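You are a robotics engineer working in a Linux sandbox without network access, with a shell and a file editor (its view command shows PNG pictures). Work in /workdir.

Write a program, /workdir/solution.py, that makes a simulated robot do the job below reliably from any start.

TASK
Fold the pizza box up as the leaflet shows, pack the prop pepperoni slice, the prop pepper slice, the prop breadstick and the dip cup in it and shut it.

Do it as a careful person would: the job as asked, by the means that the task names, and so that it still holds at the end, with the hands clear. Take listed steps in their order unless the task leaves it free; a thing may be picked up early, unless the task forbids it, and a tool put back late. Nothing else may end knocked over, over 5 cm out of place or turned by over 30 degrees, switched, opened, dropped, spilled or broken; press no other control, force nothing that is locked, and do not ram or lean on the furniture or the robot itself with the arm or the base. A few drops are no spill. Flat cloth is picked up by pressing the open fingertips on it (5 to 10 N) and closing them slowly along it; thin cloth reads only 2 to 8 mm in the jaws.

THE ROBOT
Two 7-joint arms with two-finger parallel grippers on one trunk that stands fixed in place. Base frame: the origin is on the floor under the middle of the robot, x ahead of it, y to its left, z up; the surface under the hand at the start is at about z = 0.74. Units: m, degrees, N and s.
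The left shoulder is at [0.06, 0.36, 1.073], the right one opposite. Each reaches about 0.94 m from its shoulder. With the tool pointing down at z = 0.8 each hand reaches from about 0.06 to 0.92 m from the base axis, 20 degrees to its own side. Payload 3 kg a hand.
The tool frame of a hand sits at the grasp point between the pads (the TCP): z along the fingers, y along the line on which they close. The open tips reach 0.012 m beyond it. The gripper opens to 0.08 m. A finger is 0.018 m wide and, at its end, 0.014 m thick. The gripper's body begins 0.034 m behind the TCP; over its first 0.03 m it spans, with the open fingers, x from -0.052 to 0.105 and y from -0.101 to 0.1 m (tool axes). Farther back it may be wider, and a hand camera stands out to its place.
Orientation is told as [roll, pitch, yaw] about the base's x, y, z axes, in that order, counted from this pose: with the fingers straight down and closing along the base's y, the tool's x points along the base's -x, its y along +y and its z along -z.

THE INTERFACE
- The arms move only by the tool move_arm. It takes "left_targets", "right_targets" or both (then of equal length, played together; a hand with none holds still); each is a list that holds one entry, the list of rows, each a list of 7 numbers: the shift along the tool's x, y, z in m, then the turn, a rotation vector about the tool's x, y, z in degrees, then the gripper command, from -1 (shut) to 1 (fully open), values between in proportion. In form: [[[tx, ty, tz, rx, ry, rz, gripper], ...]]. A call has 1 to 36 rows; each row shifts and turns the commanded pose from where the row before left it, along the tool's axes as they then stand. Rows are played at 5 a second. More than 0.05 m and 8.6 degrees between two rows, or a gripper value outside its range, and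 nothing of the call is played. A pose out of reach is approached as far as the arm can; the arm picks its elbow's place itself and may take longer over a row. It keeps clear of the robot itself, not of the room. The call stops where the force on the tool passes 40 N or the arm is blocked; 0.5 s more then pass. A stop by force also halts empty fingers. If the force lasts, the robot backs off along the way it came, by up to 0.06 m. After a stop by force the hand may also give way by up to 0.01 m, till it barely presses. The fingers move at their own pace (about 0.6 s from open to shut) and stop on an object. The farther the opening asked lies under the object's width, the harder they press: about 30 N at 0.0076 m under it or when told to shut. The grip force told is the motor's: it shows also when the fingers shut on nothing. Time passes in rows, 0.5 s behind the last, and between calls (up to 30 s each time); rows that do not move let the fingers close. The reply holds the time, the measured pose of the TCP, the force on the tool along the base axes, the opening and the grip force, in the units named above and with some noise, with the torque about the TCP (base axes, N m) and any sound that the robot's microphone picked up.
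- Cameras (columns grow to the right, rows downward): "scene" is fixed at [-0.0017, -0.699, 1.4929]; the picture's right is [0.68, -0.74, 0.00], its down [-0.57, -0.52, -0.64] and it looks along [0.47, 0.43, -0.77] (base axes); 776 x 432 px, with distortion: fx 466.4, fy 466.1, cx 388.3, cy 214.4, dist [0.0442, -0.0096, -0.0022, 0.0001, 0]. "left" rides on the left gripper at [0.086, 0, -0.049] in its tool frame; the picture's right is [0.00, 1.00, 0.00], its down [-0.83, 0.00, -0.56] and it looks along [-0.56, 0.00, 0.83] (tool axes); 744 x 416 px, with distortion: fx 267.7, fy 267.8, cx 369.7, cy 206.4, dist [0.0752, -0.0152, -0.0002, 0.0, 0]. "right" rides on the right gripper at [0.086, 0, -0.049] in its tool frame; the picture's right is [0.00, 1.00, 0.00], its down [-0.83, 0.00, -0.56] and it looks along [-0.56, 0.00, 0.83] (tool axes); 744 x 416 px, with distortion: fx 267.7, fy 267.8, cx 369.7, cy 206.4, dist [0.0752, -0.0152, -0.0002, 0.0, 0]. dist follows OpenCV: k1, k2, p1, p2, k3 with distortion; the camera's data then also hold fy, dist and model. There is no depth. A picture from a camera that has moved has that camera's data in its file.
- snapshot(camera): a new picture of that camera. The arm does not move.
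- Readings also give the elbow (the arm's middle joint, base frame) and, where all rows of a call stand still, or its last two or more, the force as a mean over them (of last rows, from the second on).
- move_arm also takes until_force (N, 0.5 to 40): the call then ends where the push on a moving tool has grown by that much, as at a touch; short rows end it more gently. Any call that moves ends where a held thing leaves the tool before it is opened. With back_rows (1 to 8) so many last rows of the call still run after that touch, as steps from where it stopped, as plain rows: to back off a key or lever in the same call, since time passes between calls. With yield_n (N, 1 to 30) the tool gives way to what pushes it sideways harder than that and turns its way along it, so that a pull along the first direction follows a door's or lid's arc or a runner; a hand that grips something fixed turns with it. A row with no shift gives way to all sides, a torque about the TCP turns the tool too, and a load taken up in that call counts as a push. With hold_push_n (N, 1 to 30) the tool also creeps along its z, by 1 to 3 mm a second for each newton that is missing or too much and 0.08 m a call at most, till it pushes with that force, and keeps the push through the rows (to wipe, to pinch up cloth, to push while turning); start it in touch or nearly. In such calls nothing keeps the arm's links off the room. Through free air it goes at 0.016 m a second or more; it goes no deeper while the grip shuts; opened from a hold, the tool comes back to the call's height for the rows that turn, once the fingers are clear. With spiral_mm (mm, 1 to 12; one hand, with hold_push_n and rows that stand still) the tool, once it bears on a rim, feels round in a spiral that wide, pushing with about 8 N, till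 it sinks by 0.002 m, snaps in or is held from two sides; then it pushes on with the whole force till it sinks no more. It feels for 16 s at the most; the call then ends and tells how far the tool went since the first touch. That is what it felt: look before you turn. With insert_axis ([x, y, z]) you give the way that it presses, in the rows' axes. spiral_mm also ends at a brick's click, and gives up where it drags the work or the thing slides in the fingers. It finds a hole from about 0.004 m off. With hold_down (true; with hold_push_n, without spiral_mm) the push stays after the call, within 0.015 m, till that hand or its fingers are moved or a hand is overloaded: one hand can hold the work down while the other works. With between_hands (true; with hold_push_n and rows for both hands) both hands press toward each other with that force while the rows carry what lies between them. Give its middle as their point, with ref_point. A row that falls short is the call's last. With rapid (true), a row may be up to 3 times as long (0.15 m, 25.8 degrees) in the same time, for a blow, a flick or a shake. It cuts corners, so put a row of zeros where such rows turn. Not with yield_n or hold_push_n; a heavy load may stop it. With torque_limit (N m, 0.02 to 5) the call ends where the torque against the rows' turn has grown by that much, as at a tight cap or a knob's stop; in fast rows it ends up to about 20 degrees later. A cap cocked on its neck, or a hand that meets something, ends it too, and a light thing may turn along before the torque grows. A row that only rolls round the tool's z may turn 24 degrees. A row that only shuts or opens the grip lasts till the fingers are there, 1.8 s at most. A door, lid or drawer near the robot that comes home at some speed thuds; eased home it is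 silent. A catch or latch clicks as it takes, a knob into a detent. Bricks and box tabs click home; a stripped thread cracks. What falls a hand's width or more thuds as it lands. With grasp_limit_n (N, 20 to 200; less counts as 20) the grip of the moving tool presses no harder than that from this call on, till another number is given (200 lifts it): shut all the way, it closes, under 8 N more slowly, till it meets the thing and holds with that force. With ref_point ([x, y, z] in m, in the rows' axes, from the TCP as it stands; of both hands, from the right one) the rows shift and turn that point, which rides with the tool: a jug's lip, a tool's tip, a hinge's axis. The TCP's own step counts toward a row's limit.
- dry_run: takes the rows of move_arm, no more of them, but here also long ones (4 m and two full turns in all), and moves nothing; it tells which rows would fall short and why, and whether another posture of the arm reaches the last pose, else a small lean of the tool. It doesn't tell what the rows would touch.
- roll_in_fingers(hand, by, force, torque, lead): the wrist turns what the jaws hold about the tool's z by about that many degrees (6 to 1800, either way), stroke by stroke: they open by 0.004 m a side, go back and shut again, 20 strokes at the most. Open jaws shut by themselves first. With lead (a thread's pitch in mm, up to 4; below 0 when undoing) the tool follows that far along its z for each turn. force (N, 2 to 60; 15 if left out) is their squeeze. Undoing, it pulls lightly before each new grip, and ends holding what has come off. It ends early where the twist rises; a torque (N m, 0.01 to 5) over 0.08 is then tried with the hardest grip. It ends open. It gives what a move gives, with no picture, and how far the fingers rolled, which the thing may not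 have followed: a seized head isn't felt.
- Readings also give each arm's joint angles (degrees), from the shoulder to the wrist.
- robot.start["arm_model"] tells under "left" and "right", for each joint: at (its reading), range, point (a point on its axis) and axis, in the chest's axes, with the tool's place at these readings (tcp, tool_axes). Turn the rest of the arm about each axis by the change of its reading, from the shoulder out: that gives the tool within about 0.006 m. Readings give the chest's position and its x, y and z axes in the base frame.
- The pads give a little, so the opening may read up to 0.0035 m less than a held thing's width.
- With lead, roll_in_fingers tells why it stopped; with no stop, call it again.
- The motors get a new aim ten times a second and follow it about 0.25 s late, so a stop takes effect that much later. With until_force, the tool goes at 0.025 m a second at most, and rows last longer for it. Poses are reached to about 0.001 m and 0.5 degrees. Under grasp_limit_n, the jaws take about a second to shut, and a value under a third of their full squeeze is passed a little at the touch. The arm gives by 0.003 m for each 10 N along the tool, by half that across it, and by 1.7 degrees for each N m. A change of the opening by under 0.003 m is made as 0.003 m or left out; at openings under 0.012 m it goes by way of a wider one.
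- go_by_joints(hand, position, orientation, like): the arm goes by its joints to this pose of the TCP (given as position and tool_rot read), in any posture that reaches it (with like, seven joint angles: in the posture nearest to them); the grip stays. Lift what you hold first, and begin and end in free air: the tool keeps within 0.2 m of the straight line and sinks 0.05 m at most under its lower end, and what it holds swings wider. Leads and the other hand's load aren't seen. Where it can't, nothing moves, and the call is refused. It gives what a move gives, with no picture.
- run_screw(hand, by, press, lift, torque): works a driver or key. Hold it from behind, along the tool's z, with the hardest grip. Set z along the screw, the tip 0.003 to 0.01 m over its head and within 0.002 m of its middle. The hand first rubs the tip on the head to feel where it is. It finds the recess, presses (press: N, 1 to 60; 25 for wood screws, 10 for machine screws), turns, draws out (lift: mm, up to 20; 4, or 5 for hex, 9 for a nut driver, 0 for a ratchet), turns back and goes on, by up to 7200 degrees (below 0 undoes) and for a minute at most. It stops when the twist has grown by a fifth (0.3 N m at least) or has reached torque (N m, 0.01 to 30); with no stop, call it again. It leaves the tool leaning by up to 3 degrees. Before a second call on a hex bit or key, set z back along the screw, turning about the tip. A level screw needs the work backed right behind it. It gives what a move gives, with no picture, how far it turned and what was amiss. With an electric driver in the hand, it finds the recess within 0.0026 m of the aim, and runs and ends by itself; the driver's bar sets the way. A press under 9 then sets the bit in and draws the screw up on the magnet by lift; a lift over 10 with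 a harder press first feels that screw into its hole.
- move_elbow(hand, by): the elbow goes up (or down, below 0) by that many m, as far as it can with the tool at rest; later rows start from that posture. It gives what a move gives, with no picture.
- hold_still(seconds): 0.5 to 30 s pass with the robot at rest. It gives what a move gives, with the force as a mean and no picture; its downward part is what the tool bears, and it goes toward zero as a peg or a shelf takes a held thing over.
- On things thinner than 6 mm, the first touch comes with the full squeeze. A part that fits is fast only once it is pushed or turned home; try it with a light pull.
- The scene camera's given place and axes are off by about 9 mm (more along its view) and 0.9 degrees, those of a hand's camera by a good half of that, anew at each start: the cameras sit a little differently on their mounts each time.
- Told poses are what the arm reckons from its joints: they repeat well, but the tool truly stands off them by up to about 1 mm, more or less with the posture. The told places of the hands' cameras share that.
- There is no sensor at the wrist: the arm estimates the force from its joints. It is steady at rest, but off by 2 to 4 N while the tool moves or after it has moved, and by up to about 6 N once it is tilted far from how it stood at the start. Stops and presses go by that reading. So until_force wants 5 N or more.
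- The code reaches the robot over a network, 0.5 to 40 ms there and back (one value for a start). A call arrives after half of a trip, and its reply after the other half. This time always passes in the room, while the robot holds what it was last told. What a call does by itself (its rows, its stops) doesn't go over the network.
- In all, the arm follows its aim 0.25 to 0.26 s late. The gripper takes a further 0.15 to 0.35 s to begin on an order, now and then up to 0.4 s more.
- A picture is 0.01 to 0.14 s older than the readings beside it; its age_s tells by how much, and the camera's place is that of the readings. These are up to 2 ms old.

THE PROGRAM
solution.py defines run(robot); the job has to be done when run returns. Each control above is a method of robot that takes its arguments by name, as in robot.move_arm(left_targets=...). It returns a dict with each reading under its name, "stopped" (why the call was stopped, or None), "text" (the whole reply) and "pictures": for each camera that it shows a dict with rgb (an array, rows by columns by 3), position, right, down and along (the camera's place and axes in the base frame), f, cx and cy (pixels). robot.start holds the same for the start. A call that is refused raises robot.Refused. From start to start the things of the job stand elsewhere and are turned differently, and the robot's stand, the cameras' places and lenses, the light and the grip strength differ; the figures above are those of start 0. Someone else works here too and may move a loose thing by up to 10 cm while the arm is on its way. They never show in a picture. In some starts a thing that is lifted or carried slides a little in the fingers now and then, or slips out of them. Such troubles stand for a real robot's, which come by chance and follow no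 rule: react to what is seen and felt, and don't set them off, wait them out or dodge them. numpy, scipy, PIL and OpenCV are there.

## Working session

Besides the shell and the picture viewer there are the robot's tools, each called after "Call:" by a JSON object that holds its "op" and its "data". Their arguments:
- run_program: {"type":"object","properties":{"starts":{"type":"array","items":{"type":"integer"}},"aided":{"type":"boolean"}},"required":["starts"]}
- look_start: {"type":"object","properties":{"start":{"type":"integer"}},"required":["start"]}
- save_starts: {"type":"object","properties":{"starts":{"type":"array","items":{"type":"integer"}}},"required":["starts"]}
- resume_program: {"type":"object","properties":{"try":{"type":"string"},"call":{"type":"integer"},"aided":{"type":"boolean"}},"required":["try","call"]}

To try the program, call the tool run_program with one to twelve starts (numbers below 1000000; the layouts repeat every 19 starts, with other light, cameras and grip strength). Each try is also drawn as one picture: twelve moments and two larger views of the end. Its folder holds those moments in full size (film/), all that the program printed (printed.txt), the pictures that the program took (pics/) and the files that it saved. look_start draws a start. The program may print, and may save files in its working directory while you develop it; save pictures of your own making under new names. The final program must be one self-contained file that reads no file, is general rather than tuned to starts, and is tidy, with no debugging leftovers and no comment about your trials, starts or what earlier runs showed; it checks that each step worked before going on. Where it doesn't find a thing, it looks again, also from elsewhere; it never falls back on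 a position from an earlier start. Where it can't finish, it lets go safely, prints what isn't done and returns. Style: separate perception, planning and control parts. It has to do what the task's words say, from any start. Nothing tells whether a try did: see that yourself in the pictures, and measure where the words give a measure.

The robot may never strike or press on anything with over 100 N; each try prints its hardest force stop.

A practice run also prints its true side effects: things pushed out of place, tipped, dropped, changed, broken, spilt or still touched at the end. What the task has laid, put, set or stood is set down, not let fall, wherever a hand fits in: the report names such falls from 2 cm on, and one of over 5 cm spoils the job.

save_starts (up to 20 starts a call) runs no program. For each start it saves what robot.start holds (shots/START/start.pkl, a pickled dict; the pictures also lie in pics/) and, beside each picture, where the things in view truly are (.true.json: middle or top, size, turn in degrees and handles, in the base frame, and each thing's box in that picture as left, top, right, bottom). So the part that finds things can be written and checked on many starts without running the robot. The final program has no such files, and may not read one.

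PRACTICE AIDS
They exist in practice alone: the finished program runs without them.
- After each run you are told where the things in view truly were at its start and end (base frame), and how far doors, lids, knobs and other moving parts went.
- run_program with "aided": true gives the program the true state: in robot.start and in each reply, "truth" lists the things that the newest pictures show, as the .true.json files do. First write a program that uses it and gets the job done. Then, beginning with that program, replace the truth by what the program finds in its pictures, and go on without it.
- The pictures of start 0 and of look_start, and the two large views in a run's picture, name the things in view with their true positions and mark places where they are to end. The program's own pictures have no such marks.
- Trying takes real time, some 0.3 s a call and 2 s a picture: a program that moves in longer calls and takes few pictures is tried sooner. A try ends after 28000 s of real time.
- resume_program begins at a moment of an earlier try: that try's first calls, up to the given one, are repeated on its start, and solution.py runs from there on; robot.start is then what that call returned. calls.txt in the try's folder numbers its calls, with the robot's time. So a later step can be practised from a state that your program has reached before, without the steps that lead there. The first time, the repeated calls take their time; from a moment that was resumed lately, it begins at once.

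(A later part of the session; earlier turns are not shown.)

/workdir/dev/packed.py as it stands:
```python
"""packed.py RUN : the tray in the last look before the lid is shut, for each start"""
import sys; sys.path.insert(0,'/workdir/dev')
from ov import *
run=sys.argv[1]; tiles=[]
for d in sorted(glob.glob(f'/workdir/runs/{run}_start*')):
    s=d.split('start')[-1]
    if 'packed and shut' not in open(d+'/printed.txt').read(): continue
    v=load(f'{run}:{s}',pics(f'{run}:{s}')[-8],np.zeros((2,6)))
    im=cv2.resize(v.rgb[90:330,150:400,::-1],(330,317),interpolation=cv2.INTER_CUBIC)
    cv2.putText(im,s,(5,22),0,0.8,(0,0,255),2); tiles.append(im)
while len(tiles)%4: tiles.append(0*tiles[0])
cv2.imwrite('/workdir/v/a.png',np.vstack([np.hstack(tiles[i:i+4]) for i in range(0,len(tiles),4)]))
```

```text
truly, at the start (base frame, m): pizza box middle [0.561, -0.149, 0.741], turned -148.0 degrees; prop pepperoni slice middle [0.809, 0.056, 0.751], turned -153.0 degrees; pizza box inside top [0.562, -0.15, 0.743], turned -148.0 degrees; prop pepper slice middle [0.699, 0.054, 0.751], turned -107.0 degrees; prop breadstick middle [0.699, 0.206, 0.751], turned -41.0 degrees; dip cup middle [0.584, 0.103, 0.753], turned -127.0 degrees; pizza box right side middle [0.462, -0.211, 0.741], turned to 0.0 degrees (shut 90.0, open 0.0); pizza box back wall middle [0.626, -0.253, 0.741], turned to -0.0 degrees (shut 90.0, open 0.0); pizza box front wall middle [0.496, -0.045, 0.741], turned to -0.0 degrees (shut 90.0, open 0.0); pizza box right back ear middle [0.527, -0.314, 0.741], turned to 0.0 degrees (shut 90.0, open 0.0); pizza box right front ear middle [0.397, -0.107, 0.741], turned to -0.0 degrees (shut 90.0, open 0.0); pizza box wall top middle [0.481, -0.021, 0.741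], turned to -0.0 degrees (shut 90.0, open 0.0); pizza box left side middle [0.66, -0.087, 0.741], turned to 0.0 degrees (shut 90.0, open 0.0); pizza box inner wall middle [0.466, 0.003, 0.741], turned to 0.0 degrees (shut 90.0, open 0.0); pizza box left front ear middle [0.595, 0.017, 0.741], turned to -0.0 degrees (shut 90.0, open 0.0); pizza box left back ear middle [0.725, -0.19, 0.741], turned to 0.0 degrees (shut 90.0, open 0.0)
truly, at the end (base frame, m): pizza box wall top middle [0.488, 0.189, 0.793], turned to 83.6 degrees (shut 90.0, open 0.0); pizza box right front ear middle [0.426, 0.187, 0.767], turned to 89.6 degrees (shut 90.0, open 0.0); pizza box front wall middle [0.488, 0.192, 0.767], turned to 89.5 degrees (shut 90.0, open 0.0); pizza box inner wall middle [0.489, 0.185, 0.768], turned to 95.6 degrees (shut 90.0, open 0.0); pizza box lid flap middle [0.489, 0.181, 0.765], turned to 87.5 degrees (shut 90.0, open 0.0); pizza box lid middle [0.491, 0.09, 0.789], turned to 92.6 degrees (shut 90.0, open 0.0); pizza box right lid wing middle [0.406, 0.09, 0.769], turned to 94.8 degrees (shut 90.0, open 0.0); pizza box right side middle [0.4, 0.093, 0.767], turned to 89.5 degrees (shut 90.0, open 0.0); pizza box left side middle [0.583, 0.098, 0.767], turned to 89.5 degrees (shut 90.0, open 0.0); pizza box right back ear middle [0.431, 0.0, 0.767], turned to 89.6 degrees (shut 90.0, open 0.0); pizza box back wall middle [0.494, -0.001, 0.767], turned to 89.5 degrees (shut 90.0, open 0.0)
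truly, parts that move: pizza box right side turns from 90 (shut) to 0 (open) degrees: 0 at the start, 0 to 142.2 on the way, 89.5 at the end; pizza box back wall turns from 90 (shut) to 0 (open) degrees: -0 at the start, -0.9 to 90.5 on the way, 89.5 at the end; pizza box front wall turns from 90 (shut) to 0 (open) degrees: -0 at the start, -0 to 91.1 on the way, 89.5 at the end; pizza box right back ear turns from 90 (shut) to 0 (open) degrees: 0 at the start, -16.8 to 151.8 on the way, 89.6 at the end; pizza box right front ear turns from 90 (shut) to 0 (open) degrees: -0 at the start, -16.8 to 147.8 on the way, 89.6 at the end; pizza box wall top turns from 90 (shut) to 0 (open) degrees: -0 at the start, -0 to 98.1 on the way, 83.6 at the end; pizza box left side turns from 90 (shut) to 0 (open) degrees: 0 at the start, 0 to 146.6 on the way, 89.5 at the end; pizza box inner wall turns from 90 (shut) to 0 (open) degrees: 0 at the start, 0 to 108.5 on the way, 95.6 at the end
The box is folded, packed and shut.

start 147: the program ran to its end; ended at 969 s after 508 calls; force stops 0; side effects: none; picture: runs/105_start147/film.png
truly, at the start (base frame, m): pizza box middle [0.553, -0.274, 0.741], turned -168.0 degrees; prop pepperoni slice middle [0.317, 0.085, 0.751], turned 63.0 degrees; pizza box inside top [0.553, -0.275, 0.743], turned -168.0 degrees; prop pepper slice middle [0.488, 0.118, 0.751], turned -142.0 degrees; prop breadstick middle [0.586, -0.014, 0.751], turned 108.0 degrees; dip cup middle [0.635, 0.218, 0.753], turned 138.0 degrees; pizza box back wall middle [0.577, -0.393, 0.741], turned to -0.0 degrees (shut 90.0, open 0.0); pizza box right back ear middle [0.462, -0.416, 0.741], turned to 0.0 degrees (shut 90.0,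 open 0.0); pizza box right side middle [0.438, -0.297, 0.741], turned to 0.0 degrees (shut 90.0, open 0.0); pizza box left back ear middle [0.692, -0.37, 0.741], turned to 0.0 degrees (shut 90.0, open 0.0); pizza box left side middle [0.668, -0.25, 0.741], turned to 0.0 degrees (shut 90.0, open 0.0); pizza box lid middle [0.601, -0.508, 0.741], turned to 0.0 degrees (shut 90.0, open 0.0); pizza box front wall middle [0.528, -0.154, 0.741], turned to -0.0 degrees (shut 90.0, open 0.0); pizza box right lid wing middle [0.496, -0.533, 0.741], turned to 0.0 degrees (shut 90.0, open 0.0); pizza box right front ear middle [0.414, -0.177, 0.741], turned to -0.0 degrees (shut 90.0, open 0.0); pizza box wall top middle [0.523, -0.126, 0.741], turned to -0.0 degrees (shut 90.0, open 0.0)
truly, at the end (base frame, m): pizza box wall top middle [0.487, 0.186, 0.793], turned to 87.1 degrees (shut 90.0, open 0.0); pizza box right front ear middle [0.425, 0.185, 0.767], turned to 89.6 degrees (shut 90.0, open 0.0); pizza box front wall middle [0.487, 0.19, 0.767], turned to 89.4 degrees (shut 90.0, open 0.0); pizza box inner wall middle [0.488, 0.183, 0.768], turned to 92.1 degrees (shut 90.0, open 0.0); pizza box lid flap middle [0.488, 0.179, 0.765], turned to 88.1 degrees (shut 90.0, open 0.0); pizza box lid middle [0.49, 0.088, 0.789], turned to 92.1 degrees (shut 90.0, open 0.0); pizza box right lid wing middle [0.405, 0.088, 0.769], turned to 94.6 degrees (shut 90.0, open 0.0); pizza box right side middle [0.399, 0.09, 0.767], turned to 89.6 degrees (shut 90.0, open 0.0); pizza box left side middle [0.582, 0.096, 0.767], turned to 89.5 degrees (shut 90.0, open 0.0); pizza box right back ear middle [0.43, -0.002, 0.767], turned to 89.6 degrees (shut 90.0, open 0.0); pizza box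 back wall middle [0.493, -0.004, 0.767], turned to 89.9 degrees (shut 90.0, open 0.0)
truly, parts that move: pizza box back wall turns from 90 (shut) to 0 (open) degrees: -0 at the start, -0.7 to 90.5 on the way, 89.9 at the end; pizza box right back ear turns from 90 (shut) to 0 (open) degrees: 0 at the start, -17.7 to 148.7 on the way, 89.6 at the end; pizza box right side turns from 90 (shut) to 0 (open) degrees: 0 at the start, 0 to 142.5 on the way, 89.6 at the end; pizza box left back ear turns from 90 (shut) to 0 (open) degrees: 0 at the start, -27.9 to 150.6 on the way, 89.6 at the end; pizza box left side turns from 90 (shut) to 0 (open) degrees: 0 at the start, 0 to 146.7 on the way, 89.5 at the end; pizza box lid turns from 90 (shut) to 0 (open) degrees: 0 at the start, -1.6 to 92.1 on the way, 92.1 at the end; pizza box front wall turns from 90 (shut) to 0 (open) degrees: -0 at the start, -0 to 91.2 on the way, 89.4 at the end; pizza box right lid wing turns from 90 (shut) to 0 (open) degrees: 0 at the start, 0 to 158.8 on the way, 94.6 at the end
The box is folded, packed and shut.

start 150: the program ran to its end; ended at 857 s after 445 calls; force stops 0; side effects: none; picture: runs/105_start150/film.png
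truly, at the start (base frame, m): pizza box middle [0.636, -0.101, 0.741], turned 164.0 degrees; prop pepperoni slice middle [0.745, 0.213, 0.751], turned 155.0 degrees; pizza box inside top [0.636, -0.102, 0.743], turned 164.0 degrees; prop pepper slice middle [0.873, 0.287, 0.751], turned 67.0 degrees; prop breadstick middle [0.732, 0.391, 0.751], turned 45.0 degrees; dip cup middle [0.562, 0.351, 0.753], turned 148.0 degrees; pizza box right side middle [0.524, -0.068, 0.741], turned to 0.0 degrees (shut 90.0, open 0.0); pizza box right front ear middle [0.558, 0.05, 0.741], turned to -0.0 degrees (shut 90.0, open 0.0); pizza box right back ear middle [0.49, -0.185, 0.741], turned to 0.0 degrees (shut 90.0, open 0.0); pizza box front wall middle [0.67, 0.017, 0.741], turned to -0.0 degrees (shut 90.0, open 0.0); pizza box wall top middle [0.678, 0.045, 0.741], turned to -0.0 degrees (shut 90.0, open 0.0); pizza box back wall middle [0.602, -0.218, 0.741], turned to -0.0 degrees (shut 90.0, open 0.0); pizza box inner wall middle [0.686, 0.072, 0.741], turned to 0.0 degrees (shut 90.0, open 0.0); pizza box right lid wing middle [0.466, -0.304, 0.741], turned to 0.0 degrees (shut 90.0, open 0.0); pizza box left side middle [0.749, -0.133, 0.741], turned to 0.0 degrees (shut 90.0, open 0.0); pizza box left front ear middle [0.783, -0.015, 0.741], turned to -0.0 degrees (shut 90.0, open 0.0)
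truly, at the end (base frame, m): pizza box middle [0.53, 0.144, 0.741], turned -178.0 degrees; pizza box wall top middle [0.526, 0.238, 0.793], turned to 84.0 degrees (shut 90.0, open 0.0); pizza box right front ear middle [0.464, 0.235, 0.767], turned to 89.6 degrees (shut 90.0, open 0.0); pizza box front wall middle [0.526, 0.241, 0.767], turned to 89.5 degrees (shut 90.0, open 0.0); pizza box inner wall middle [0.527, 0.234, 0.768], turned to 95.1 degrees (shut 90.0, open 0.0); pizza box lid flap middle [0.527, 0.23, 0.765], turned to 87.6 degrees (shut 90.0, open 0.0); pizza box lid middle [0.53, 0.139, 0.789], turned to 92.6 degrees (shut 90.0, open 0.0); pizza box right lid wing middle [0.445, 0.138, 0.769], turned to 95.8 degrees (shut 90.0, open 0.0); pizza box right side middle [0.438, 0.141, 0.767], turned to 89.5 degrees (shut 90.0, open 0.0); pizza box left side middle [0.621, 0.147, 0.767], turned to 89.5 degrees (shut 90.0, open 0.0); pizza box right back ear middle [0.47, 0.049, 0.767], turned to 89.6 degrees (shut 90.0, open 0.0); pizza box back wall middle [0.533, 0.047, 0.767], turned to 89.5 degrees (shut 90.0, open 0.0)
truly, parts that move: pizza box right side turns from 90 (shut) to 0 (open) degrees: 0 at the start, 0 to 142.3 on the way, 89.5 at the end; pizza box right front ear turns from 90 (shut) to 0 (open) degrees: -0 at the start, -17.2 to 150.2 on the way, 89.6 at the end; pizza box right back ear turns from 90 (shut) to 0 (open) degrees: 0 at the start, -17.1 to 150 on the way, 89.6 at the end; pizza box front wall turns from 90 (shut) to 0 (open) degrees: -0 at the start, -0 to 91.2 on the way, 89.5 at the end; pizza box wall top turns from 90 (shut) to 0 (open) degrees: -0 at the start, -0 to 98 on the way, 84 at the end; pizza box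 back wall turns from 90 (shut) to 0 (open) degrees: -0 at the start, -0.8 to 90.5 on the way, 89.5 at the end; pizza box inner wall turns from 90 (shut) to 0 (open) degrees: 0 at the start, 0 to 107.9 on the way, 95.1 at the end; pizza box right lid wing turns from 90 (shut) to 0 (open) degrees: 0 at the start, 0 to 160.8 on the way, 95.8 at the end
The box is folded, packed and shut.

start 154: the program ran to its end; ended at 958 s after 516 calls; force stops 1, the hardest at 40 N; side effects: none; picture: runs/105_start154/film.png
truly, at the start (base frame, m): pizza box middle [0.619, -0.096, 0.741], turned 175.0 degrees; prop pepperoni slice middle [0.863, 0.255, 0.751], turned -178.0 degrees; pizza box inside top [0.619, -0.098, 0.743], turned 175.0 degrees; prop pepper slice middle [0.635, 0.196, 0.751], turned -89.0 degrees; prop breadstick middle [0.702, 0.346, 0.751], turned 120.0 degrees; dip cup middle [0.475, 0.231, 0.753], turned 51.0 degrees; pizza box back wall middle [0.609, -0.218, 0.741], turned to -0.0 degrees (shut 90.0, open 0.0); pizza box left back ear middle [0.726, -0.227, 0.741], turned to 0.0 degrees (shut 90.0, open 0.0); pizza box left side middle [0.736, -0.105, 0.741], turned to 0.0 degrees (shut 90.0, open 0.0); pizza box right back ear middle [0.493, -0.208, 0.741], turned to 0.0 degrees (shut 90.0, open 0.0); pizza box right side middle [0.502, -0.086, 0.741], turned to 0.0 degrees (shut 90.0, open 0.0); pizza box lid middle [0.6, -0.334, 0.741], turned to 0.0 degrees (shut 90.0, open 0.0); pizza box left lid wing middle [0.706, -0.346, 0.741], turned to 0.0 degrees (shut 90.0, open 0.0); pizza box front wall middle [0.629, 0.026, 0.741], turned to -0.0 degrees (shut 90.0, open 0.0); pizza box right lid wing middle [0.493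, -0.329, 0.741], turned to 0.0 degrees (shut 90.0, open 0.0); pizza box left front ear middle [0.745, 0.017, 0.741], turned to -0.0 degrees (shut 90.0, open 0.0)
truly, at the end (base frame, m): pizza box middle [0.489, 0.092, 0.741], turned -178.0 degrees; pizza box wall top middle [0.486, 0.185, 0.793], turned to 85.4 degrees (shut 90.0, open 0.0); pizza box right front ear middle [0.424, 0.183, 0.767], turned to 89.6 degrees (shut 90.0, open 0.0); pizza box front wall middle [0.486, 0.189, 0.767], turned to 89.5 degrees (shut 90.0, open 0.0); pizza box inner wall middle [0.487, 0.181, 0.768], turned to 93.8 degrees (shut 90.0, open 0.0); pizza box lid flap middle [0.487, 0.178, 0.765], turned to 87.8 degrees (shut 90.0, open 0.0); pizza box lid middle [0.49, 0.087, 0.789], turned to 92.4 degrees (shut 90.0, open 0.0); pizza box right lid wing middle [0.404, 0.087, 0.769], turned to 94.3 degrees (shut 90.0, open 0.0); pizza box right side middle [0.398, 0.089, 0.767], turned to 89.5 degrees (shut 90.0, open 0.0); pizza box left lid wing middle [0.575, 0.092, 0.769], turned to 94.1 degrees (shut 90.0, open 0.0); pizza box left side middle [0.581, 0.095, 0.767], turned to 89.5 degrees (shut 90.0, open 0.0); pizza box right back ear middle [0.429, -0.004, 0.767], turned to 89.6 degrees (shut 90.0, open 0.0); pizza box back wall middle [0.492, -0.005, 0.767], turned to 89.7 degrees (shut 90.0, open 0.0)
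truly, parts that move: pizza box back wall turns from 90 (shut) to 0 (open) degrees: -0 at the start, -0.8 to 90.5 on the way, 89.7 at the end; pizza box left back ear turns from 90 (shut) to 0 (open) degrees: 0 at the start, -27.9 to 149.6 on the way, 89.6 at the end; pizza box left side turns from 90 (shut) to 0 (open) degrees: 0 at the start, 0 to 146.6 on the way, 89.5 at the end; pizza box right back ear turns from 90 (shut) to 0 (open) degrees: 0 at the start, -16.6 to 149.4 on the way, 89.6 at the end; pizza box right side turns from 90 (shut) to 0 (open) degrees: 0 at the start, 0 to 142.1 on the way, 89.5 at the end; pizza box lid turns from 90 (shut) to 0 (open) degrees: 0 at the start, -1.6 to 92.4 on the way, 92.4 at the end; pizza box left lid wing turns from 90 (shut) to 0 (open) degrees: 0 at the start, 0 to 157.9 on the way, 94.1 at the end; pizza box front wall turns from 90 (shut) to 0 (open) degrees: -0 at the start, -0 to 91.2 on the way, 89.5 at the end
clear the props away: the prop is not where it was seen
The box is folded, packed and shut.

start 152: the program ran to its end; ended at 953 s after 508 calls; force stops 0; side effects: none; picture: runs/105_start152/film.png
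truly, at the start (base frame, m): pizza box middle [0.456, -0.199, 0.741], turned 151.0 degrees; prop pepperoni slice middle [0.454, 0.226, 0.751], turned 161.0 degrees; pizza box inside top [0.455, -0.2, 0.743], turned 151.0 degrees; prop pepper slice middle [0.678, 0.07, 0.751], turned 87.0 degrees; prop breadstick middle [0.653, 0.163, 0.751], turned 122.0 degrees; dip cup middle [0.371, 0.108, 0.753], turned -60.0 degrees; pizza box left side middle [0.558, -0.256, 0.741], turned to 0.0 degrees (shut 90.0, open 0.0); pizza box left back ear middle [0.498, -0.362, 0.741], turned to 0.0 degrees (shut 90.0, open 0.0); pizza box back wall middle [0.395, -0.305, 0.741], turned to -0.0 degrees (shut 90.0, open 0.0); pizza box left front ear middle [0.618, -0.15, 0.741], turned to -0.0 degrees (shut 90.0, open 0.0); pizza box front wall middle [0.516, -0.092, 0.741], turned to -0.0 degrees (shut 90.0, open 0.0); pizza box left lid wing middle [0.429, -0.463, 0.741], turned to 0.0 degrees (shut 90.0, open 0.0); pizza box right side middle [0.353, -0.141, 0.741], turned to 0.0 degrees (shut 90.0, open 0.0); pizza box wall top middle [0.53, -0.067, 0.741], turned to -0.0 degrees (shut 90.0, open 0.0); pizza box lid middle [0.338, -0.407, 0.741], turned to 0.0 degrees (shut 90.0, open 0.0); pizza box right back ear middle [0.294, -0.247, 0.741], turned to 0.0 degrees (shut 90.0, open 0.0)
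truly, at the end (base frame, m): pizza box middle [0.491, 0.09, 0.741], turned -178.0 degrees; pizza box wall top middle [0.488, 0.183, 0.793], turned to 84.4 degrees (shut 90.0, open 0.0); pizza box right front ear middle [0.425, 0.181, 0.767], turned to 89.6 degrees (shut 90.0, open 0.0); pizza box front wall middle [0.487, 0.187, 0.767], turned to 89.5 degrees (shut 90.0, open 0.0); pizza box inner wall middle [0.488, 0.18, 0.768], turned to 94.8 degrees (shut 90.0, open 0.0); pizza box lid flap middle [0.488, 0.175, 0.765], turned to 86.1 degrees (shut 90.0, open 0.0); pizza box lid middle [0.491, 0.083, 0.789], turned to 93.7 degrees (shut 90.0, open 0.0); pizza box right side middle [0.399, 0.087, 0.767], turned to 89.6 degrees (shut 90.0, open 0.0); pizza box right lid wing middle [0.406, 0.083, 0.769], turned to 94.5 degrees (shut 90.0, open 0.0); pizza box left side middle [0.583, 0.093, 0.767], turned to 89.5 degrees (shut 90.0, open 0.0); pizza box right back ear middle [0.431, -0.006, 0.767], turned to 89.5 degrees (shut 90.0, open 0.0); pizza box back wall middle [0.494, -0.007, 0.767], turned to 88.2 degrees (shut 90.0, open 0.0)
truly, parts that move: pizza box left side turns from 90 (shut) to 0 (open) degrees: 0 at the start, -0.1 to 146.2 on the way, 89.5 at the end; pizza box left back ear turns from 90 (shut) to 0 (open) degrees: 0 at the start, -27.8 to 149.1 on the way, 89.5 at the end; pizza box back wall turns from 90 (shut) to 0 (open) degrees: -0 at the start, -0.5 to 90.5 on the way, 88.2 at the end; pizza box left front ear turns from 90 (shut) to 0 (open) degrees: -0 at the start, -27.8 to 149.8 on the way, 89.6 at the end; pizza box front wall turns from 90 (shut) to 0 (open) degrees: -0 at the start, -0 to 91.2 on the way, 89.5 at the end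; pizza box left lid wing turns from 90 (shut) to 0 (open) degrees: 0 at the start, 0 to 156.7 on the way, 93.3 at the end; pizza box right side turns from 90 (shut) to 0 (open) degrees: 0 at the start, -0.1 to 143.1 on the way, 89.6 at the end; pizza box wall top turns from 90 (shut) to 0 (open) degrees: -0 at the start, -0 to 98.1 on the way, 84.4 at the end
The box is folded, packed and shut.

start 153: the program ran to its end; ended at 979 s after 510 calls; force stops 0; side effects: none; picture: runs/105_start153/film.png
truly, at the start (base frame, m): pizza box middle [0.555, -0.224, 0.741], turned 174.0 degrees; prop pepperoni slice middle [0.566, 0.167, 0.751], turned 0.0 degrees; pizza box inside top [0.554, -0.226, 0.743], turned 174.0 degrees; prop pepper slice middle [0.709, 0.087, 0.751], turned -121.0 degrees; prop breadstick middle [0.54, 0.056, 0.751], turned -166.0 degrees; dip cup middle [0.737, 0.233, 0.753], turned -179.0 degrees; pizza box right side middle [0.438, -0.213, 0.741], turned to 0.0 degrees (shut 90.0, open 0.0); pizza box front wall middle [0.567, -0.103, 0.741], turned to -0.0 degrees (shut 90.0, open 0.0); pizza box wall top middle [0.57, -0.074, 0.741], turned to -0.0 degrees (shut 90.0, open 0.0); pizza box right front ear middle [0.45, -0.091, 0.741], turned to -0.0 degrees (shut 90.0, open 0.0); pizza box back wall middle [0.542, -0.346, 0.741], turned to -0.0 degrees (shut 90.0, open 0.0); pizza box left side middle [0.671, -0.236, 0.741], turned to 0.0 degrees (shut 90.0, open 0.0); pizza box inner wall middle [0.573, -0.046, 0.741], turned to 0.0 degrees (shut 90.0, open 0.0); pizza box right back ear middle [0.426, -0.334, 0.741], turned to 0.0 degrees (shut 90.0, open 0.0); pizza box left front ear middle [0.683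, -0.114, 0.741], turned to -0.0 degrees (shut 90.0, open 0.0); pizza box left back ear middle [0.659, -0.357, 0.741], turned to 0.0 degrees (shut 90.0, open 0.0)
truly, at the end (base frame, m): pizza box middle [0.486, 0.088, 0.741], turned -179.0 degrees; pizza box wall top middle [0.485, 0.181, 0.793], turned to 82.7 degrees (shut 90.0, open 0.0); pizza box front wall middle [0.485, 0.185, 0.767], turned to 89.5 degrees (shut 90.0, open 0.0); pizza box inner wall middle [0.485, 0.178, 0.768], turned to 96.4 degrees (shut 90.0, open 0.0); pizza box lid flap middle [0.485, 0.173, 0.765], turned to 85.4 degrees (shut 90.0, open 0.0); pizza box lid middle [0.486, 0.081, 0.789], turned to 94.4 degrees (shut 90.0, open 0.0); pizza box right side middle [0.395, 0.086, 0.767], turned to 89.6 degrees (shut 90.0, open 0.0); pizza box right lid wing middle [0.401, 0.082, 0.769], turned to 95.6 degrees (shut 90.0, open 0.0); pizza box left side middle [0.578, 0.089, 0.767], turned to 89.6 degrees (shut 90.0, open 0.0); pizza box right back ear middle [0.425, -0.007, 0.767], turned to 89.5 degrees (shut 90.0, open 0.0); pizza box back wall middle [0.488, -0.01, 0.767], turned to 87.7 degrees (shut 90.0, open 0.0)
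truly, parts that move: pizza box right side turns from 90 (shut) to 0 (open) degrees: 0 at the start, 0 to 142.5 on the way, 89.6 at the end; pizza box front wall turns from 90 (shut) to 0 (open) degrees: -0 at the start, -0 to 91.2 on the way, 89.5 at the end; pizza box wall top turns from 90 (shut) to 0 (open) degrees: -0 at the start, -0 to 97.7 on the way, 82.7 at the end; pizza box right front ear turns from 90 (shut) to 0 (open) degrees: -0 at the start, -17.6 to 149.1 on the way, 89.6 at the end; pizza box back wall turns from 90 (shut) to 0 (open) degrees: -0 at the start, -0.9 to 90.5 on the way, 87.7 at the end; pizza box left side turns from 90 (shut) to 0 (open) degrees: 0 at the start, 0 to 146.6 on the way, 89.6 at the end; pizza box inner wall turns from 90 (shut) to 0 (open) degrees: 0 at the start, 0 to 109.5 on the way, 96.4 at the end; pizza box right back ear turns from 90 (shut) to 0 (open) degrees: 0 at the start, -17.5 to 150.1 on the way, 89.5 at the end
pack the pepper slice: the prop is not where it was seen
The box is folded, packed and shut.

start 156: the program ran to its end; ended at 851 s after 445 calls; force stops 0; side effects: none; picture: runs/105_start156/film.png
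truly, at the start (base frame, m): pizza box middle [0.577, -0.093, 0.741], turned 178.0 degrees; prop pepperoni slice middle [0.571, 0.389, 0.751], turned 32.0 degrees; pizza box inside top [0.577, -0.095, 0.743], turned 178.0 degrees; prop pepper slice middle [0.692, 0.187, 0.751], turned -151.0 degrees; prop breadstick middle [0.502, 0.203, 0.751], turned -101.0 degrees; dip cup middle [0.365, 0.243, 0.753], turned 131.0 degrees; pizza box right side middle [0.46, -0.09, 0.741], turned to 0.0 degrees (shut 90.0, open 0.0); pizza box right back ear middle [0.457, -0.211, 0.741], turned to 0.0 degrees (shut 90.0, open 0.0); pizza box back wall middle [0.574, -0.215, 0.741], turned to -0.0 degrees (shut 90.0, open 0.0); pizza box right front ear middle [0.463, 0.033, 0.741], turned to -0.0 degrees (shut 90.0, open 0.0); pizza box front wall middle [0.58, 0.029, 0.741], turned to -0.0 degrees (shut 90.0, open 0.0); pizza box wall top middle [0.581, 0.058, 0.741], turned to -0.0 degrees (shut 90.0, open 0.0); pizza box left side middle [0.694, -0.096, 0.741], turned to 0.0 degrees (shut 90.0, open 0.0); pizza box inner wall middle [0.582, 0.087, 0.741], turned to 0.0 degrees (shut 90.0, open 0.0); pizza box left back ear middle [0.691, -0.218, 0.741], turned to 0.0 degrees (shut 90.0, open 0.0); pizza box left front ear middle [0.697, 0.026, 0.741], turned to -0.0 degrees (shut 90.0, open 0.0)
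truly, at the end (base frame, m): pizza box middle [0.489, 0.092, 0.741], turned -178.0 degrees; pizza box wall top middle [0.485, 0.185, 0.793], turned to 83.8 degrees (shut 90.0, open 0.0); pizza box right front ear middle [0.423, 0.183, 0.767], turned to 89.6 degrees (shut 90.0, open 0.0); pizza box front wall middle [0.485, 0.189, 0.767], turned to 89.5 degrees (shut 90.0, open 0.0); pizza box inner wall middle [0.485, 0.182, 0.768], turned to 95.3 degrees (shut 90.0, open 0.0); pizza box lid flap middle [0.485, 0.177, 0.766], turned to 85.8 degrees (shut 90.0, open 0.0); pizza box lid middle [0.489, 0.085, 0.79], turned to 94.0 degrees (shut 90.0, open 0.0); pizza box right side middle [0.397, 0.088, 0.767], turned to 89.7 degrees (shut 90.0, open 0.0); pizza box right lid wing middle [0.404, 0.084, 0.77], turned to 94.9 degrees (shut 90.0, open 0.0); pizza box left side middle [0.58, 0.096, 0.767], turned to 89.5 degrees (shut 90.0, open 0.0); pizza box right back ear middle [0.429, -0.004, 0.767], turned to 89.5 degrees (shut 90.0, open 0.0); pizza box back wall middle [0.493, -0.006, 0.767], turned to 87.7 degrees (shut 90.0, open 0.0)
truly, parts that move: pizza box right side turns from 90 (shut) to 0 (open) degrees: 0 at the start, 0 to 143 on the way, 89.7 at the end; pizza box right back ear turns from 90 (shut) to 0 (open) degrees: 0 at the start, -19.1 to 149 on the way, 89.5 at the end; pizza box back wall turns from 90 (shut) to 0 (open) degrees: -0 at the start, -0.7 to 90.5 on the way, 87.7 at the end; pizza box right front ear turns from 90 (shut) to 0 (open) degrees: -0 at the start, -19.2 to 149.6 on the way, 89.6 at the end; pizza box front wall turns from 90 (shut) to 0 (open) degrees: -0 at the start, -0 to 91.2 on the way, 89.5 at the end; pizza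 box wall top turns from 90 (shut) to 0 (open) degrees: -0 at the start, -0 to 98.3 on the way, 83.8 at the end; pizza box left side turns from 90 (shut) to 0 (open) degrees: 0 at the start, 0 to 146.6 on the way, 89.5 at the end; pizza box inner wall turns from 90 (shut) to 0 (open) degrees: 0 at the start, 0 to 108.6 on the way, 95.3 at the end
The box is folded, packed and shut.

start 157: the program ran to its end; ended at 952 s after 503 calls; force stops 0; side effects: none; picture: runs/105_start157/film.png
truly, at the start (base frame, m): pizza box middle [0.52, -0.373, 0.741], turned 148.0 degrees; prop pepperoni slice middle [0.62, 0.169, 0.751], turned 20.0 degrees; pizza box inside top [0.519, -0.375, 0.743], turned 148.0 degrees; prop pepper slice middle [0.586, -0.094, 0.751], turned -122.0 degrees; prop breadstick middle [0.442, 0.077, 0.751], turned 30.0 degrees; dip cup middle [0.687, 0.046, 0.753], turned 55.0 degrees; pizza box right side middle [0.42, -0.312, 0.741], turned to 0.0 degrees (shut 90.0, open 0.0); pizza box right back ear middle [0.356, -0.415, 0.741], turned to 0.0 degrees (shut 90.0, open 0.0); pizza box right front ear middle [0.484, -0.208, 0.741], turned to -0.0 degrees (shut 90.0, open 0.0); pizza box back wall middle [0.456, -0.477, 0.741], turned to -0.0 degrees (shut 90.0, open 0.0); pizza box front wall middle [0.584, -0.269, 0.741], turned to -0.0 degrees (shut 90.0, open 0.0); pizza box wall top middle [0.599, -0.245, 0.741], turned to -0.0 degrees (shut 90.0, open 0.0); pizza box inner wall middle [0.614, -0.22, 0.741], turned to 0.0 degrees (shut 90.0, open 0.0); pizza box left side middle [0.619, -0.435, 0.741], turned to 0.0 degrees (shut 90.0, open 0.0); pizza box right lid wing middle [0.301, -0.524, 0.741],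 turned to 0.0 degrees (shut 90.0, open 0.0); pizza box left back ear middle [0.555, -0.538, 0.741], turned to 0.0 degrees (shut 90.0, open 0.0)
truly, at the end (base frame, m): pizza box middle [0.491, 0.095, 0.741], turned -178.0 degrees; pizza box wall top middle [0.488, 0.188, 0.793], turned to 86.4 degrees (shut 90.0, open 0.0); pizza box right front ear middle [0.425, 0.186, 0.767], turned to 89.6 degrees (shut 90.0, open 0.0); pizza box front wall middle [0.487, 0.191, 0.767], turned to 89.5 degrees (shut 90.0, open 0.0); pizza box inner wall middle [0.488, 0.184, 0.768], turned to 92.8 degrees (shut 90.0, open 0.0); pizza box lid flap middle [0.488, 0.18, 0.766], turned to 85.7 degrees (shut 90.0, open 0.0); pizza box lid middle [0.491, 0.088, 0.79], turned to 94.1 degrees (shut 90.0, open 0.0); pizza box right side middle [0.399, 0.092, 0.767], turned to 89.6 degrees (shut 90.0, open 0.0); pizza box right lid wing middle [0.405, 0.088, 0.769], turned to 94.0 degrees (shut 90.0, open 0.0); pizza box left lid wing middle [0.576, 0.093, 0.769], turned to 94.0 degrees (shut 90.0, open 0.0); pizza box left side middle [0.582, 0.098, 0.767], turned to 89.6 degrees (shut 90.0, open 0.0); pizza box right back ear middle [0.431, -0.001, 0.767], turned to 89.5 degrees (shut 90.0, open 0.0); pizza box back wall middle [0.494, -0.003, 0.767], turned to 87.7 degrees (shut 90.0, open 0.0)
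truly, parts that move: pizza box right side turns from 90 (shut) to 0 (open) degrees: 0 at the start, 0 to 142.9 on the way, 89.6 at the end; pizza box right back ear turns from 90 (shut) to 0 (open) degrees: 0 at the start, -18.8 to 150.1 on the way, 89.5 at the end; pizza box right front ear turns from 90 (shut) to 0 (open) degrees: -0 at the start, -18.8 to 147.6 on the way, 89.6 at the end; pizza box back wall turns from 90 (shut) to 0 (open) degrees: -0 at the start, -0.9 to 90.5 on the way, 87.7 at the end; pizza box front wall turns from 90 (shut) to 0 (open) degrees: -0 at the start, -0 to 91 on the way, 89.5 at the end; pizza box wall top turns from 90 (shut) to 0 (open) degrees: -0 at the start, -0 to 98.1 on the way, 86.4 at the end; pizza box inner wall turns from 90 (shut) to 0 (open) degrees: 0 at the start, 0 to 109.4 on the way, 92.8 at the end; pizza box left side turns from 90 (shut) to 0 (open) degrees: 0 at the start, -0.1 to 146.7 on the way, 89.6 at the end
The box is folded, packed and shut.

start 155: the program ran to its end; ended at 905 s after 479 calls; force stops 1, the hardest at 40 N; side effects: none; picture: runs/105_start155/film.png
truly, at the start (base frame, m): pizza box middle [0.643, -0.117, 0.741], turned 150.0 degrees; prop pepperoni slice middle [0.478, 0.217, 0.751], turned 111.0 degrees; pizza box inside top [0.643, -0.119, 0.743], turned 150.0 degrees; prop pepper slice middle [0.646, 0.308, 0.751], turned 128.0 degrees; prop breadstick middle [0.779, 0.35, 0.751], turned -109.0 degrees; dip cup middle [0.541, 0.36, 0.753], turned -30.0 degrees; pizza box right side middle [0.542, -0.058, 0.741], turned to 0.0 degrees (shut 90.0, open 0.0); pizza box right back ear middle [0.481, -0.164, 0.741], turned to 0.0 degrees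 (shut 90.0, open 0.0); pizza box back wall middle [0.582, -0.223, 0.741], turned to -0.0 degrees (shut 90.0, open 0.0); pizza box right front ear middle [0.604, 0.048, 0.741], turned to -0.0 degrees (shut 90.0, open 0.0); pizza box right lid wing middle [0.429, -0.273, 0.741], turned to 0.0 degrees (shut 90.0, open 0.0); pizza box front wall middle [0.705, -0.011, 0.741], turned to -0.0 degrees (shut 90.0, open 0.0); pizza box lid middle [0.523, -0.324, 0.741], turned to 0.0 degrees (shut 90.0, open 0.0); pizza box wall top middle [0.719, 0.013, 0.741], turned to -0.0 degrees (shut 90.0, open 0.0); pizza box left side middle [0.745, -0.176, 0.741], turned to 0.0 degrees (shut 90.0, open 0.0); pizza box left back ear middle [0.683, -0.281, 0.741], turned to 0.0 degrees (shut 90.0, open 0.0)
truly, at the end (base frame, m): pizza box middle [0.492, 0.093, 0.741], turned -178.0 degrees; pizza box wall top middle [0.489, 0.186, 0.793], turned to 84.0 degrees (shut 90.0, open 0.0); pizza box right front ear middle [0.427, 0.184, 0.767], turned to 89.6 degrees (shut 90.0, open 0.0); pizza box front wall middle [0.489, 0.19, 0.767], turned to 89.5 degrees (shut 90.0, open 0.0); pizza box inner wall middle [0.489, 0.183, 0.768], turned to 95.2 degrees (shut 90.0, open 0.0); pizza box lid flap middle [0.489, 0.178, 0.765], turned to 85.7 degrees (shut 90.0, open 0.0); pizza box lid middle [0.492, 0.086, 0.789], turned to 94.1 degrees (shut 90.0, open 0.0); pizza box right side middle [0.4, 0.09, 0.767], turned to 89.7 degrees (shut 90.0, open 0.0); pizza box right lid wing middle [0.407, 0.086, 0.769], turned to 95.0 degrees (shut 90.0, open 0.0); pizza box left side middle [0.584, 0.096, 0.767], turned to 89.6 degrees (shut 90.0, open 0.0); pizza box right back ear middle [0.432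, -0.003, 0.767], turned to 89.5 degrees (shut 90.0, open 0.0); pizza box back wall middle [0.495, -0.005, 0.767], turned to 87.9 degrees (shut 90.0, open 0.0)
truly, parts that move: pizza box right side turns from 90 (shut) to 0 (open) degrees: 0 at the start, 0 to 143.6 on the way, 89.7 at the end; pizza box right back ear turns from 90 (shut) to 0 (open) degrees: 0 at the start, -20.7 to 148.1 on the way, 89.5 at the end; pizza box back wall turns from 90 (shut) to 0 (open) degrees: -0 at the start, -0.8 to 90.5 on the way, 87.9 at the end; pizza box right front ear turns from 90 (shut) to 0 (open) degrees: -0 at the start, -20.7 to 148.4 on the way, 89.6 at the end; pizza box right lid wing turns from 90 (shut) to 0 (open) degrees: 0 at the start, -0.1 to 159.5 on the way, 95 at the end; pizza box front wall turns from 90 (shut) to 0 (open) degrees: -0 at the start, -0 to 91.2 on the way, 89.5 at the end; pizza box lid turns from 90 (shut) to 0 (open) degrees: 0 at the start, -1.6 to 94.1 on the way, 94.1 at the end; pizza box wall top turns from 90 (shut) to 0 (open) degrees: -0 at the start, -0 to 98.2 on the way, 84 at the end
pack the pepperoni slice: the prop is not where it was seen
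The box is folded, packed and shut.
```

```bash
cd /workdir && python dev/packed.py 105; ls runs/105_start154; cat runs/105_start154/printed.txt; grep -n -i "stop\|force" runs/105_start154/calls.txt | head -20; echo; grep -n -i "stop" runs/105_start155/calls.txt | head
```

```text
calls.txt
film
film.png
pics
printed.txt
solution.py
clear the props away: the prop is not where it was seen
The box is folded, packed and shut.
```

View /workdir/v/a.png

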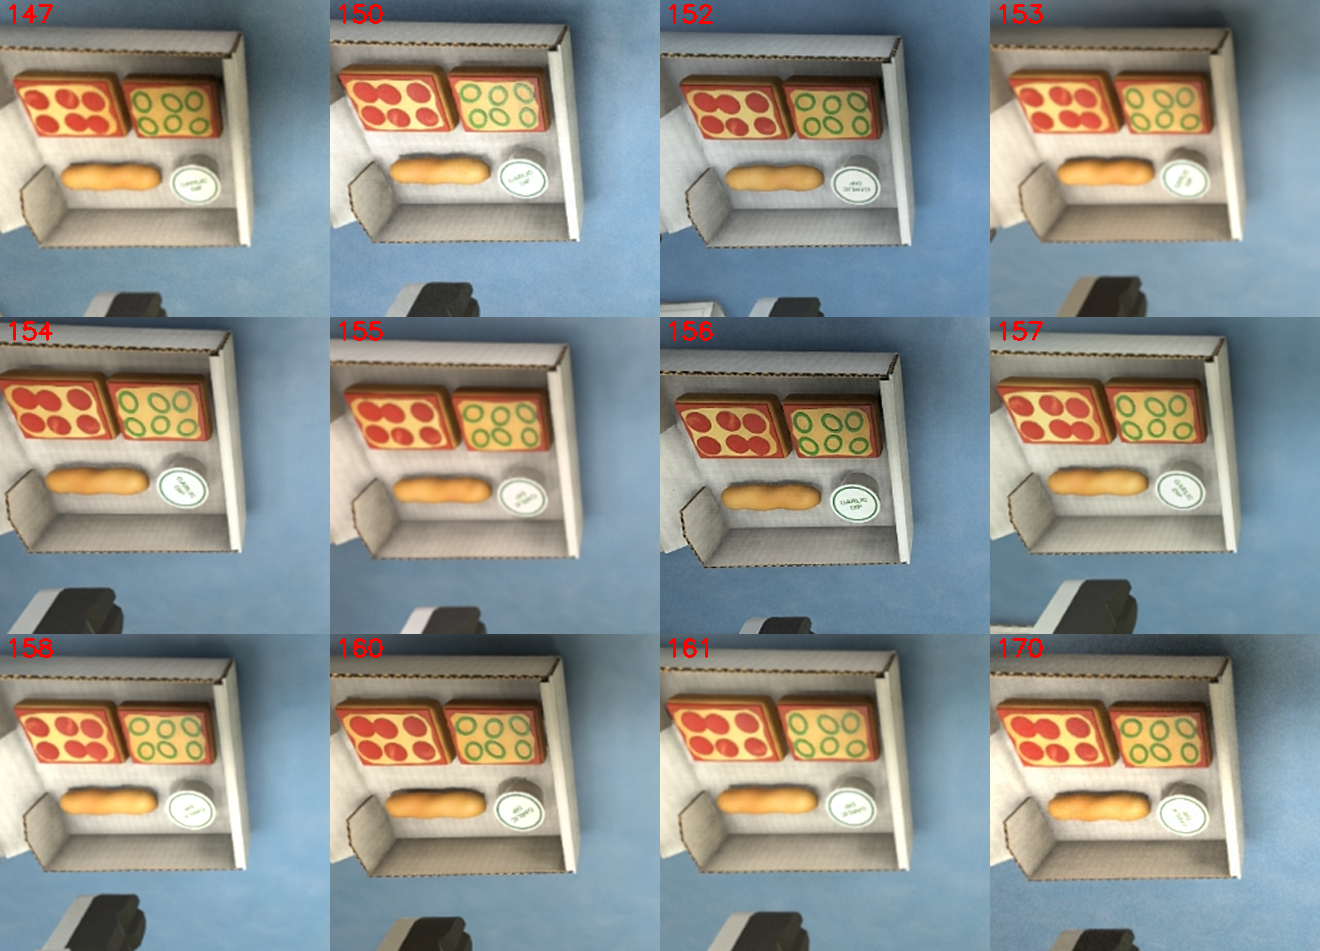

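```bash
cd /workdir && head -8 runs/105_start154/calls.txt; awk '{print NF}' runs/105_start154/calls.txt | sort | uniq -c; ls runs/105_start154/pics | wc -l; ls runs/105_start154/pics | head -5; grep -n "stopped" src/*.py
```

```text
1 1.2 s move_arm
2 2.8 s move_arm
3 4.8 s move_arm
4 4.9 s snapshot
5 4.9 s snapshot
6 5.7 s move_arm
7 6.8 s move_arm
8 9.6 s move_arm
    516 4
212
000_left.json
000_left.png
000_right.json
000_right.png
000_scene.json
src/d_control.py:54:        """Play a path for each hand named; raises Setback where a hand is stopped or falls short."""
src/d_control.py:67:            if self.reading['stopped'] or 'out of reach' in self.reading['text']:
src/d_control.py:69:                raise Setback(self.reading['stopped'] or 'a pose was out of reach')
src/d_control.py:88:            if not self.reading['stopped'] or self.lost_load():
src/d_control.py:104:        return 'left the tool' in str(self.reading['stopped'])
```

```bash
cd /workdir && sed -n 1,260p src/d_control.py
```

```text
# ======================================================================================
# Control
# ======================================================================================

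class Arms:
    """Moves the hands along paths of poses, and keeps their readings."""

    def __init__(self, robot):
        self.robot, self.reading = robot, robot.start
        self.command = {hand: self.measured(hand) for hand in HANDS}
        self.mounts = np.zeros((len(HANDS), 6))
        self.clicks = 0

    def measured(self, hand):
        axes = Rotation.from_euler('xyz', self.reading[f'{hand}_tool_rot'], degrees=True).as_matrix() @ DOWN
        return Pose(np.array(self.reading[f'{hand}_position']) * 1000 - TABLE_ORIGIN, axes,
                    self.reading[f'{hand}_gripper_width'] * 1000)

    def support(self, hand):
        """The upward force on a hand."""
        return self.reading[f'{hand}_force'][2]

    def sync(self, hand):
        """Count the next moves from where the hand is measured to be. For free air only."""
        self.command[hand] = self.measured(hand)._replace(opening=self.command[hand].opening)

    def view(self, hand):
        picture = self.robot.snapshot(camera=hand)['pictures'][hand]
        return View(hand, picture, self.mounts[HANDS.index(hand)], finger_shapes(self.measured(hand), 6))

    def rows(self, hand, path, step, swing):
        """The rows that take a hand along a path, and the pose in which they leave it."""
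        at, rows, path = self.command[hand], [], list(path)
        while path:
            goal = path.pop(0)
            if goal.opening is None:
                goal = goal._replace(opening=at.opening)
            yaws = hand_yaw(hand, at.axes), hand_yaw(hand, goal.axes)
            if abs(yaws[0] - yaws[1]) > 120:
                path.insert(0, goal)
                goal = Pose((at.position + goal.position) / 2, hand_axes(np.mean(yaws)), goal.opening)
            shift = goal.position - at.position
            spin = Rotation.from_matrix(at.axes.T @ goal.axes).as_rotvec(degrees=True)
            count = max(1, int(np.ceil(max(np.linalg.norm(shift) / step, np.linalg.norm(spin) / swing) - 1e-6)))
            for done in range(count):
                axes = at.axes @ Rotation.from_rotvec(spin * done / count, degrees=True).as_matrix()
                rows.append([*(shift @ axes / count / 1000), *(spin / count), np.clip(goal.opening / 40 - 1, -1, 1)])
            at = goal
        return rows, at

    def move_both(self, paths, step=45.0, swing=8.0, **options):
        """Play a path for each hand named; raises Setback where a hand is stopped or falls short."""
        plans = {hand: self.rows(hand, path, step, swing) for hand, path in paths.items()}
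        length = max(len(rows) for rows, _ in plans.values())
        for rows, _ in plans.values():
            rows += [[0.0] * 6 + rows[-1][6:]] * (length - len(rows))
        for first in range(0, length, 36):
            targets = {f'{hand}_targets': [np.array(rows[first:first + 36]).tolist()]
                       for hand, (rows, _) in plans.items()}
            try:
                self.take(self.robot.move_arm(**targets, **options))
            except self.robot.Refused as refusal:
                self.halt({})
                raise Setback(f'a move was refused: {refusal}') from refusal
            if self.reading['stopped'] or 'out of reach' in self.reading['text']:
                self.halt({hand: (rows[first][6] + 1) * 40 for hand, (rows, _) in plans.items()})
                raise Setback(self.reading['stopped'] or 'a pose was out of reach')
        self.command.update({hand: end for hand, (_, end) in plans.items()})

    def halt(self, openings):
        for hand in HANDS:
            self.command[hand] = self.measured(hand)._replace(opening=openings.get(hand, self.command[hand].opening))

    def take(self, reading):
        self.reading = reading
        self.clicks += sum(line.count('click') for line in reading['text'].splitlines() if 'heard' in line)

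    def move(self, hand, path, step=45.0, swing=8.0, **options):
        self.move_both({hand: path}, step, swing, **options)

    def touch(self, hand, path, step, force=6):
        """Follow a path until the hand meets something."""
        try:
            self.move(hand, path, step, until_force=force)
        except Setback:
            if not self.reading['stopped'] or self.lost_load():
                raise

    def knead(self, hand, pose, repeats=3):
        """Ease the fingers to a pose on card that gives way in jerks, which may stop them or seem a lost load."""
        for tries_left in (2, 1, 0):
            try:
                self.move(hand, [pose] * repeats, 6, 5)
                return
            except Setback:
                if self.lost_load():
                    return
                if not tries_left:
                    raise

    def lost_load(self):
        return 'left the tool' in str(self.reading['stopped'])

    def swing(self, hand, pose):
        """Go to an upright pose by the joints, in a plain posture. For free air only."""
        try:
            self.take(self.robot.go_by_joints(
                hand=hand, position=((pose.position + TABLE_ORIGIN) / 1000).tolist(),
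                orientation=Rotation.from_matrix(pose.axes @ DOWN).as_euler('xyz', degrees=True).tolist(),
                like=plain_posture(hand, pose)))
        except self.robot.Refused:
            pass
        self.sync(hand)

    def is_twisted(self, hand):
        """Have the upper arm and the forearm rolled out of the plain posture, as they do by and by?"""
        joints = self.reading[f'{hand}_joint angles']
        return max(abs(joints[2]), abs(joints[4])) > 20

    def grip(self, hand, opening, rows=4, **options):
        """Set the fingers with the hand at rest; returns the opening they reach."""
        self.move(hand, [self.command[hand]._replace(opening=opening)] * rows, **options)
        return self.measured(hand).opening

    def wait(self, seconds):
        self.take(self.robot.hold_still(seconds=seconds))

    def lift(self, hand, height=HOVER):
        """Take the load off a hand and raise it straight up."""
        self.move(hand, [shifted(self.measured(hand), 4 * Z)._replace(opening=None),
                         hovering(self.command[hand], height)])


CREASE_SET = 10         # seconds for which a fold is held, so that the crease takes it
FIRM, GENTLE = 200, 20  # limits of the grip


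class Hands:
    """The things the hands can do. Each starts and ends with the hands above the work."""

    def __init__(self, arms):
        self.arms, self.table = arms, None
        self.pressing = {}      # by hand: the shift that takes it off the panel it bends
        self.holding = {}       # by hand: the opening that lets go of the wall it grips
        self.laden = {}         # by hand: the grasp with which it took the prop it carries

    # --- Getting about

    def go(self, poses, box):
        """Bring both hands to poses of their own: first up, then apart, then over."""
        arms, apart = self.arms, {}
        poses = {hand: at_ease(hand, pose) for hand, pose in poses.items()}
        for hand, goal in poses.items():
            at, out = hovering(arms.command[hand], overhead(box)), OUTWARD[hand] * box.axes[:, 1]
            further = max(0, (goal.position - at.position) @ out)
            apart[hand] = [at] + [at_ease(hand, upright(hand, shifted(at, by * out)))
                                  for by in (min(further, 100), further)]
        try:
            for stage in (slice(0, 1), slice(1, 3)):
                arms.move_both({hand: path[stage] for hand, path in apart.items()})
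            arms.move_both({hand: [goal, goal] for hand, goal in poses.items()})
            astray = [hand for hand in poses if arms.is_twisted(hand)]
        except Setback:
            self.back_off()
            astray = poses
        for hand in astray:
            arms.swing(hand, poses[hand])

    def line_up(self, box, poses):
        """Turn each hand to the yaw of its pose well out on its own side of it, at hovering height."""
        beside = {}
        for hand, pose in poses.items():
            v = OUTWARD[hand] * box.from_table(pose.position)[1]
            out = max(120, (140 if hand == 'left' else 260) - v) * OUTWARD[hand] * box.axes[:, 1]
            beside[hand] = [at_ease(hand, upright(hand, shifted(hovering(pose, 150), out)))]
        self.arms.move_both(beside)

    def make_way(self, hand, path):
        """Take the other hand out to its own side if this one's path comes near it."""
        other = HANDS[1 - HANDS.index(hand)]
        y = self.arms.command[other].position[1]
        if min(OUTWARD[other] * (y - pose.position[1]) for pose in path) < 350:
            self.arms.move(other, [Pose(np.array([400, OUTWARD[other] * 540, 300]), hand_axes(0), None)])

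    def hover(self, hand, pose, box):
        """Go above a pose, leaning only at the last, and make sure that the box has not moved meanwhile."""
        above = hovering(pose)
        way = self.arms.command[hand].position - above.position
        near = shifted(above, way * 100 / max(100, np.linalg.norm(way)))
        self.arms.move(hand, [at_ease(hand, upright(hand, near)), above, above])
        seen, share = fit_box([self.arms.view(hand)], box, reaches=(6, 4, 2))
        if share < 0.35 or np.linalg.norm((seen.pose - box.pose) * [1, 1, 3]) > 6:
            raise Setback('the box is not where it was seen')

    def back_off(self):
        """After a setback: set down or let go what is held, and draw the hands out."""
        for action in (self.ease_off, self.put_back, self.let_go, self.draw_out):
            for hand in HANDS:
                try:
                    action(hand)
                except Setback:
                    self.arms.wait(1)

    def ease_off(self, hand):
        if hand in self.pressing:
            self.arms.move(hand, [shifted(self.arms.command[hand], self.pressing.pop(hand))], 8)

    def put_back(self, hand):
        if hand in self.laden:
            pose = self.laden[hand].pose
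            self.carry(hand, [hovering(p, 75)._replace(opening=None) for p in (self.arms.command[hand], pose)])
            self.set_down(hand, pose._replace(opening=None), pose.opening)

    def let_go(self, hand):
        if hand in self.holding:
            self.arms.grip(hand, self.holding.pop(hand), grasp_limit_n=FIRM)

    def draw_out(self, hand):
        at = self.arms.measured(hand)._replace(opening=None)
        out = shifted(at, -50 * at.axes[:, 2])
        above = standoff(hovering(out), self.table) if self.table else hovering(out)
        self.arms.move(hand, [shifted(at, 3 * Z), out, hovering(out), above], 20)
        if OUTWARD[hand] * above.position[1] < 300:
            self.arms.move(hand, [shifted(above, 120 * OUTWARD[hand] * Y)])

    # --- Moving the box

    def push(self, hand, path, box):
        """Push the flat blank along, with the fingertips just clear of the table."""
        arms, start = self.arms, path[0]
        self.make_way(hand, path)
        arms.move(hand, [standoff(hovering(start), self.table)])
        self.hover(hand, start, box)
        arms.move(hand, [shifted(start, 20 * Z), shifted(start, 8 * Z)])
        arms.sync(hand)
        arms.touch(hand, [shifted(start, 3 * Z), shifted(start, -2.5 * Z)], 1)
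        level = max(-0.3, arms.measured(hand).position[2] - start.position[2])
        if level > CARD:
            raise Setback('the fingers came down on something')
        arms.move(hand, [shifted(start, (level + 2.5) * Z)])
        arms.sync(hand)
        arms.move(hand, [shifted(pose, (level + 1.3) * Z) for pose in path], 8, 3)
        back = shifted(path[-1], 5 * unit(path[-2].position - path[-1].position) + 3 * Z)
        arms.move(hand, [back, hovering(back), standoff(hovering(back), self.table)])

    def take_wall(self, box, name):
        """Grip a standing wall; returns the hand and its pose."""
        hand, pose = 'right' if name == 'near wall' else 'left', wall_grip(box, name)
        over = shifted(pose, -4.5 * box.axes[:, 0] * (name == 'near wall'))._replace(opening=32)
        self.hover(hand, over, box)
        self.holding[hand] = 32
        self.arms.move(hand, [over] + [pose._replace(opening=0)] * 5, grasp_limit_n=FIRM)
        return hand, pose

    def drag(self, box, name, goal):
        """Slide the box to a new pose by one of its walls."""
        hand, _ = self.take_wall(box, name)
        poses = [wall_grip(box.moved_to(box.pose + share * (goal - box.pose)), name) for share in (0.5, 1)]
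```

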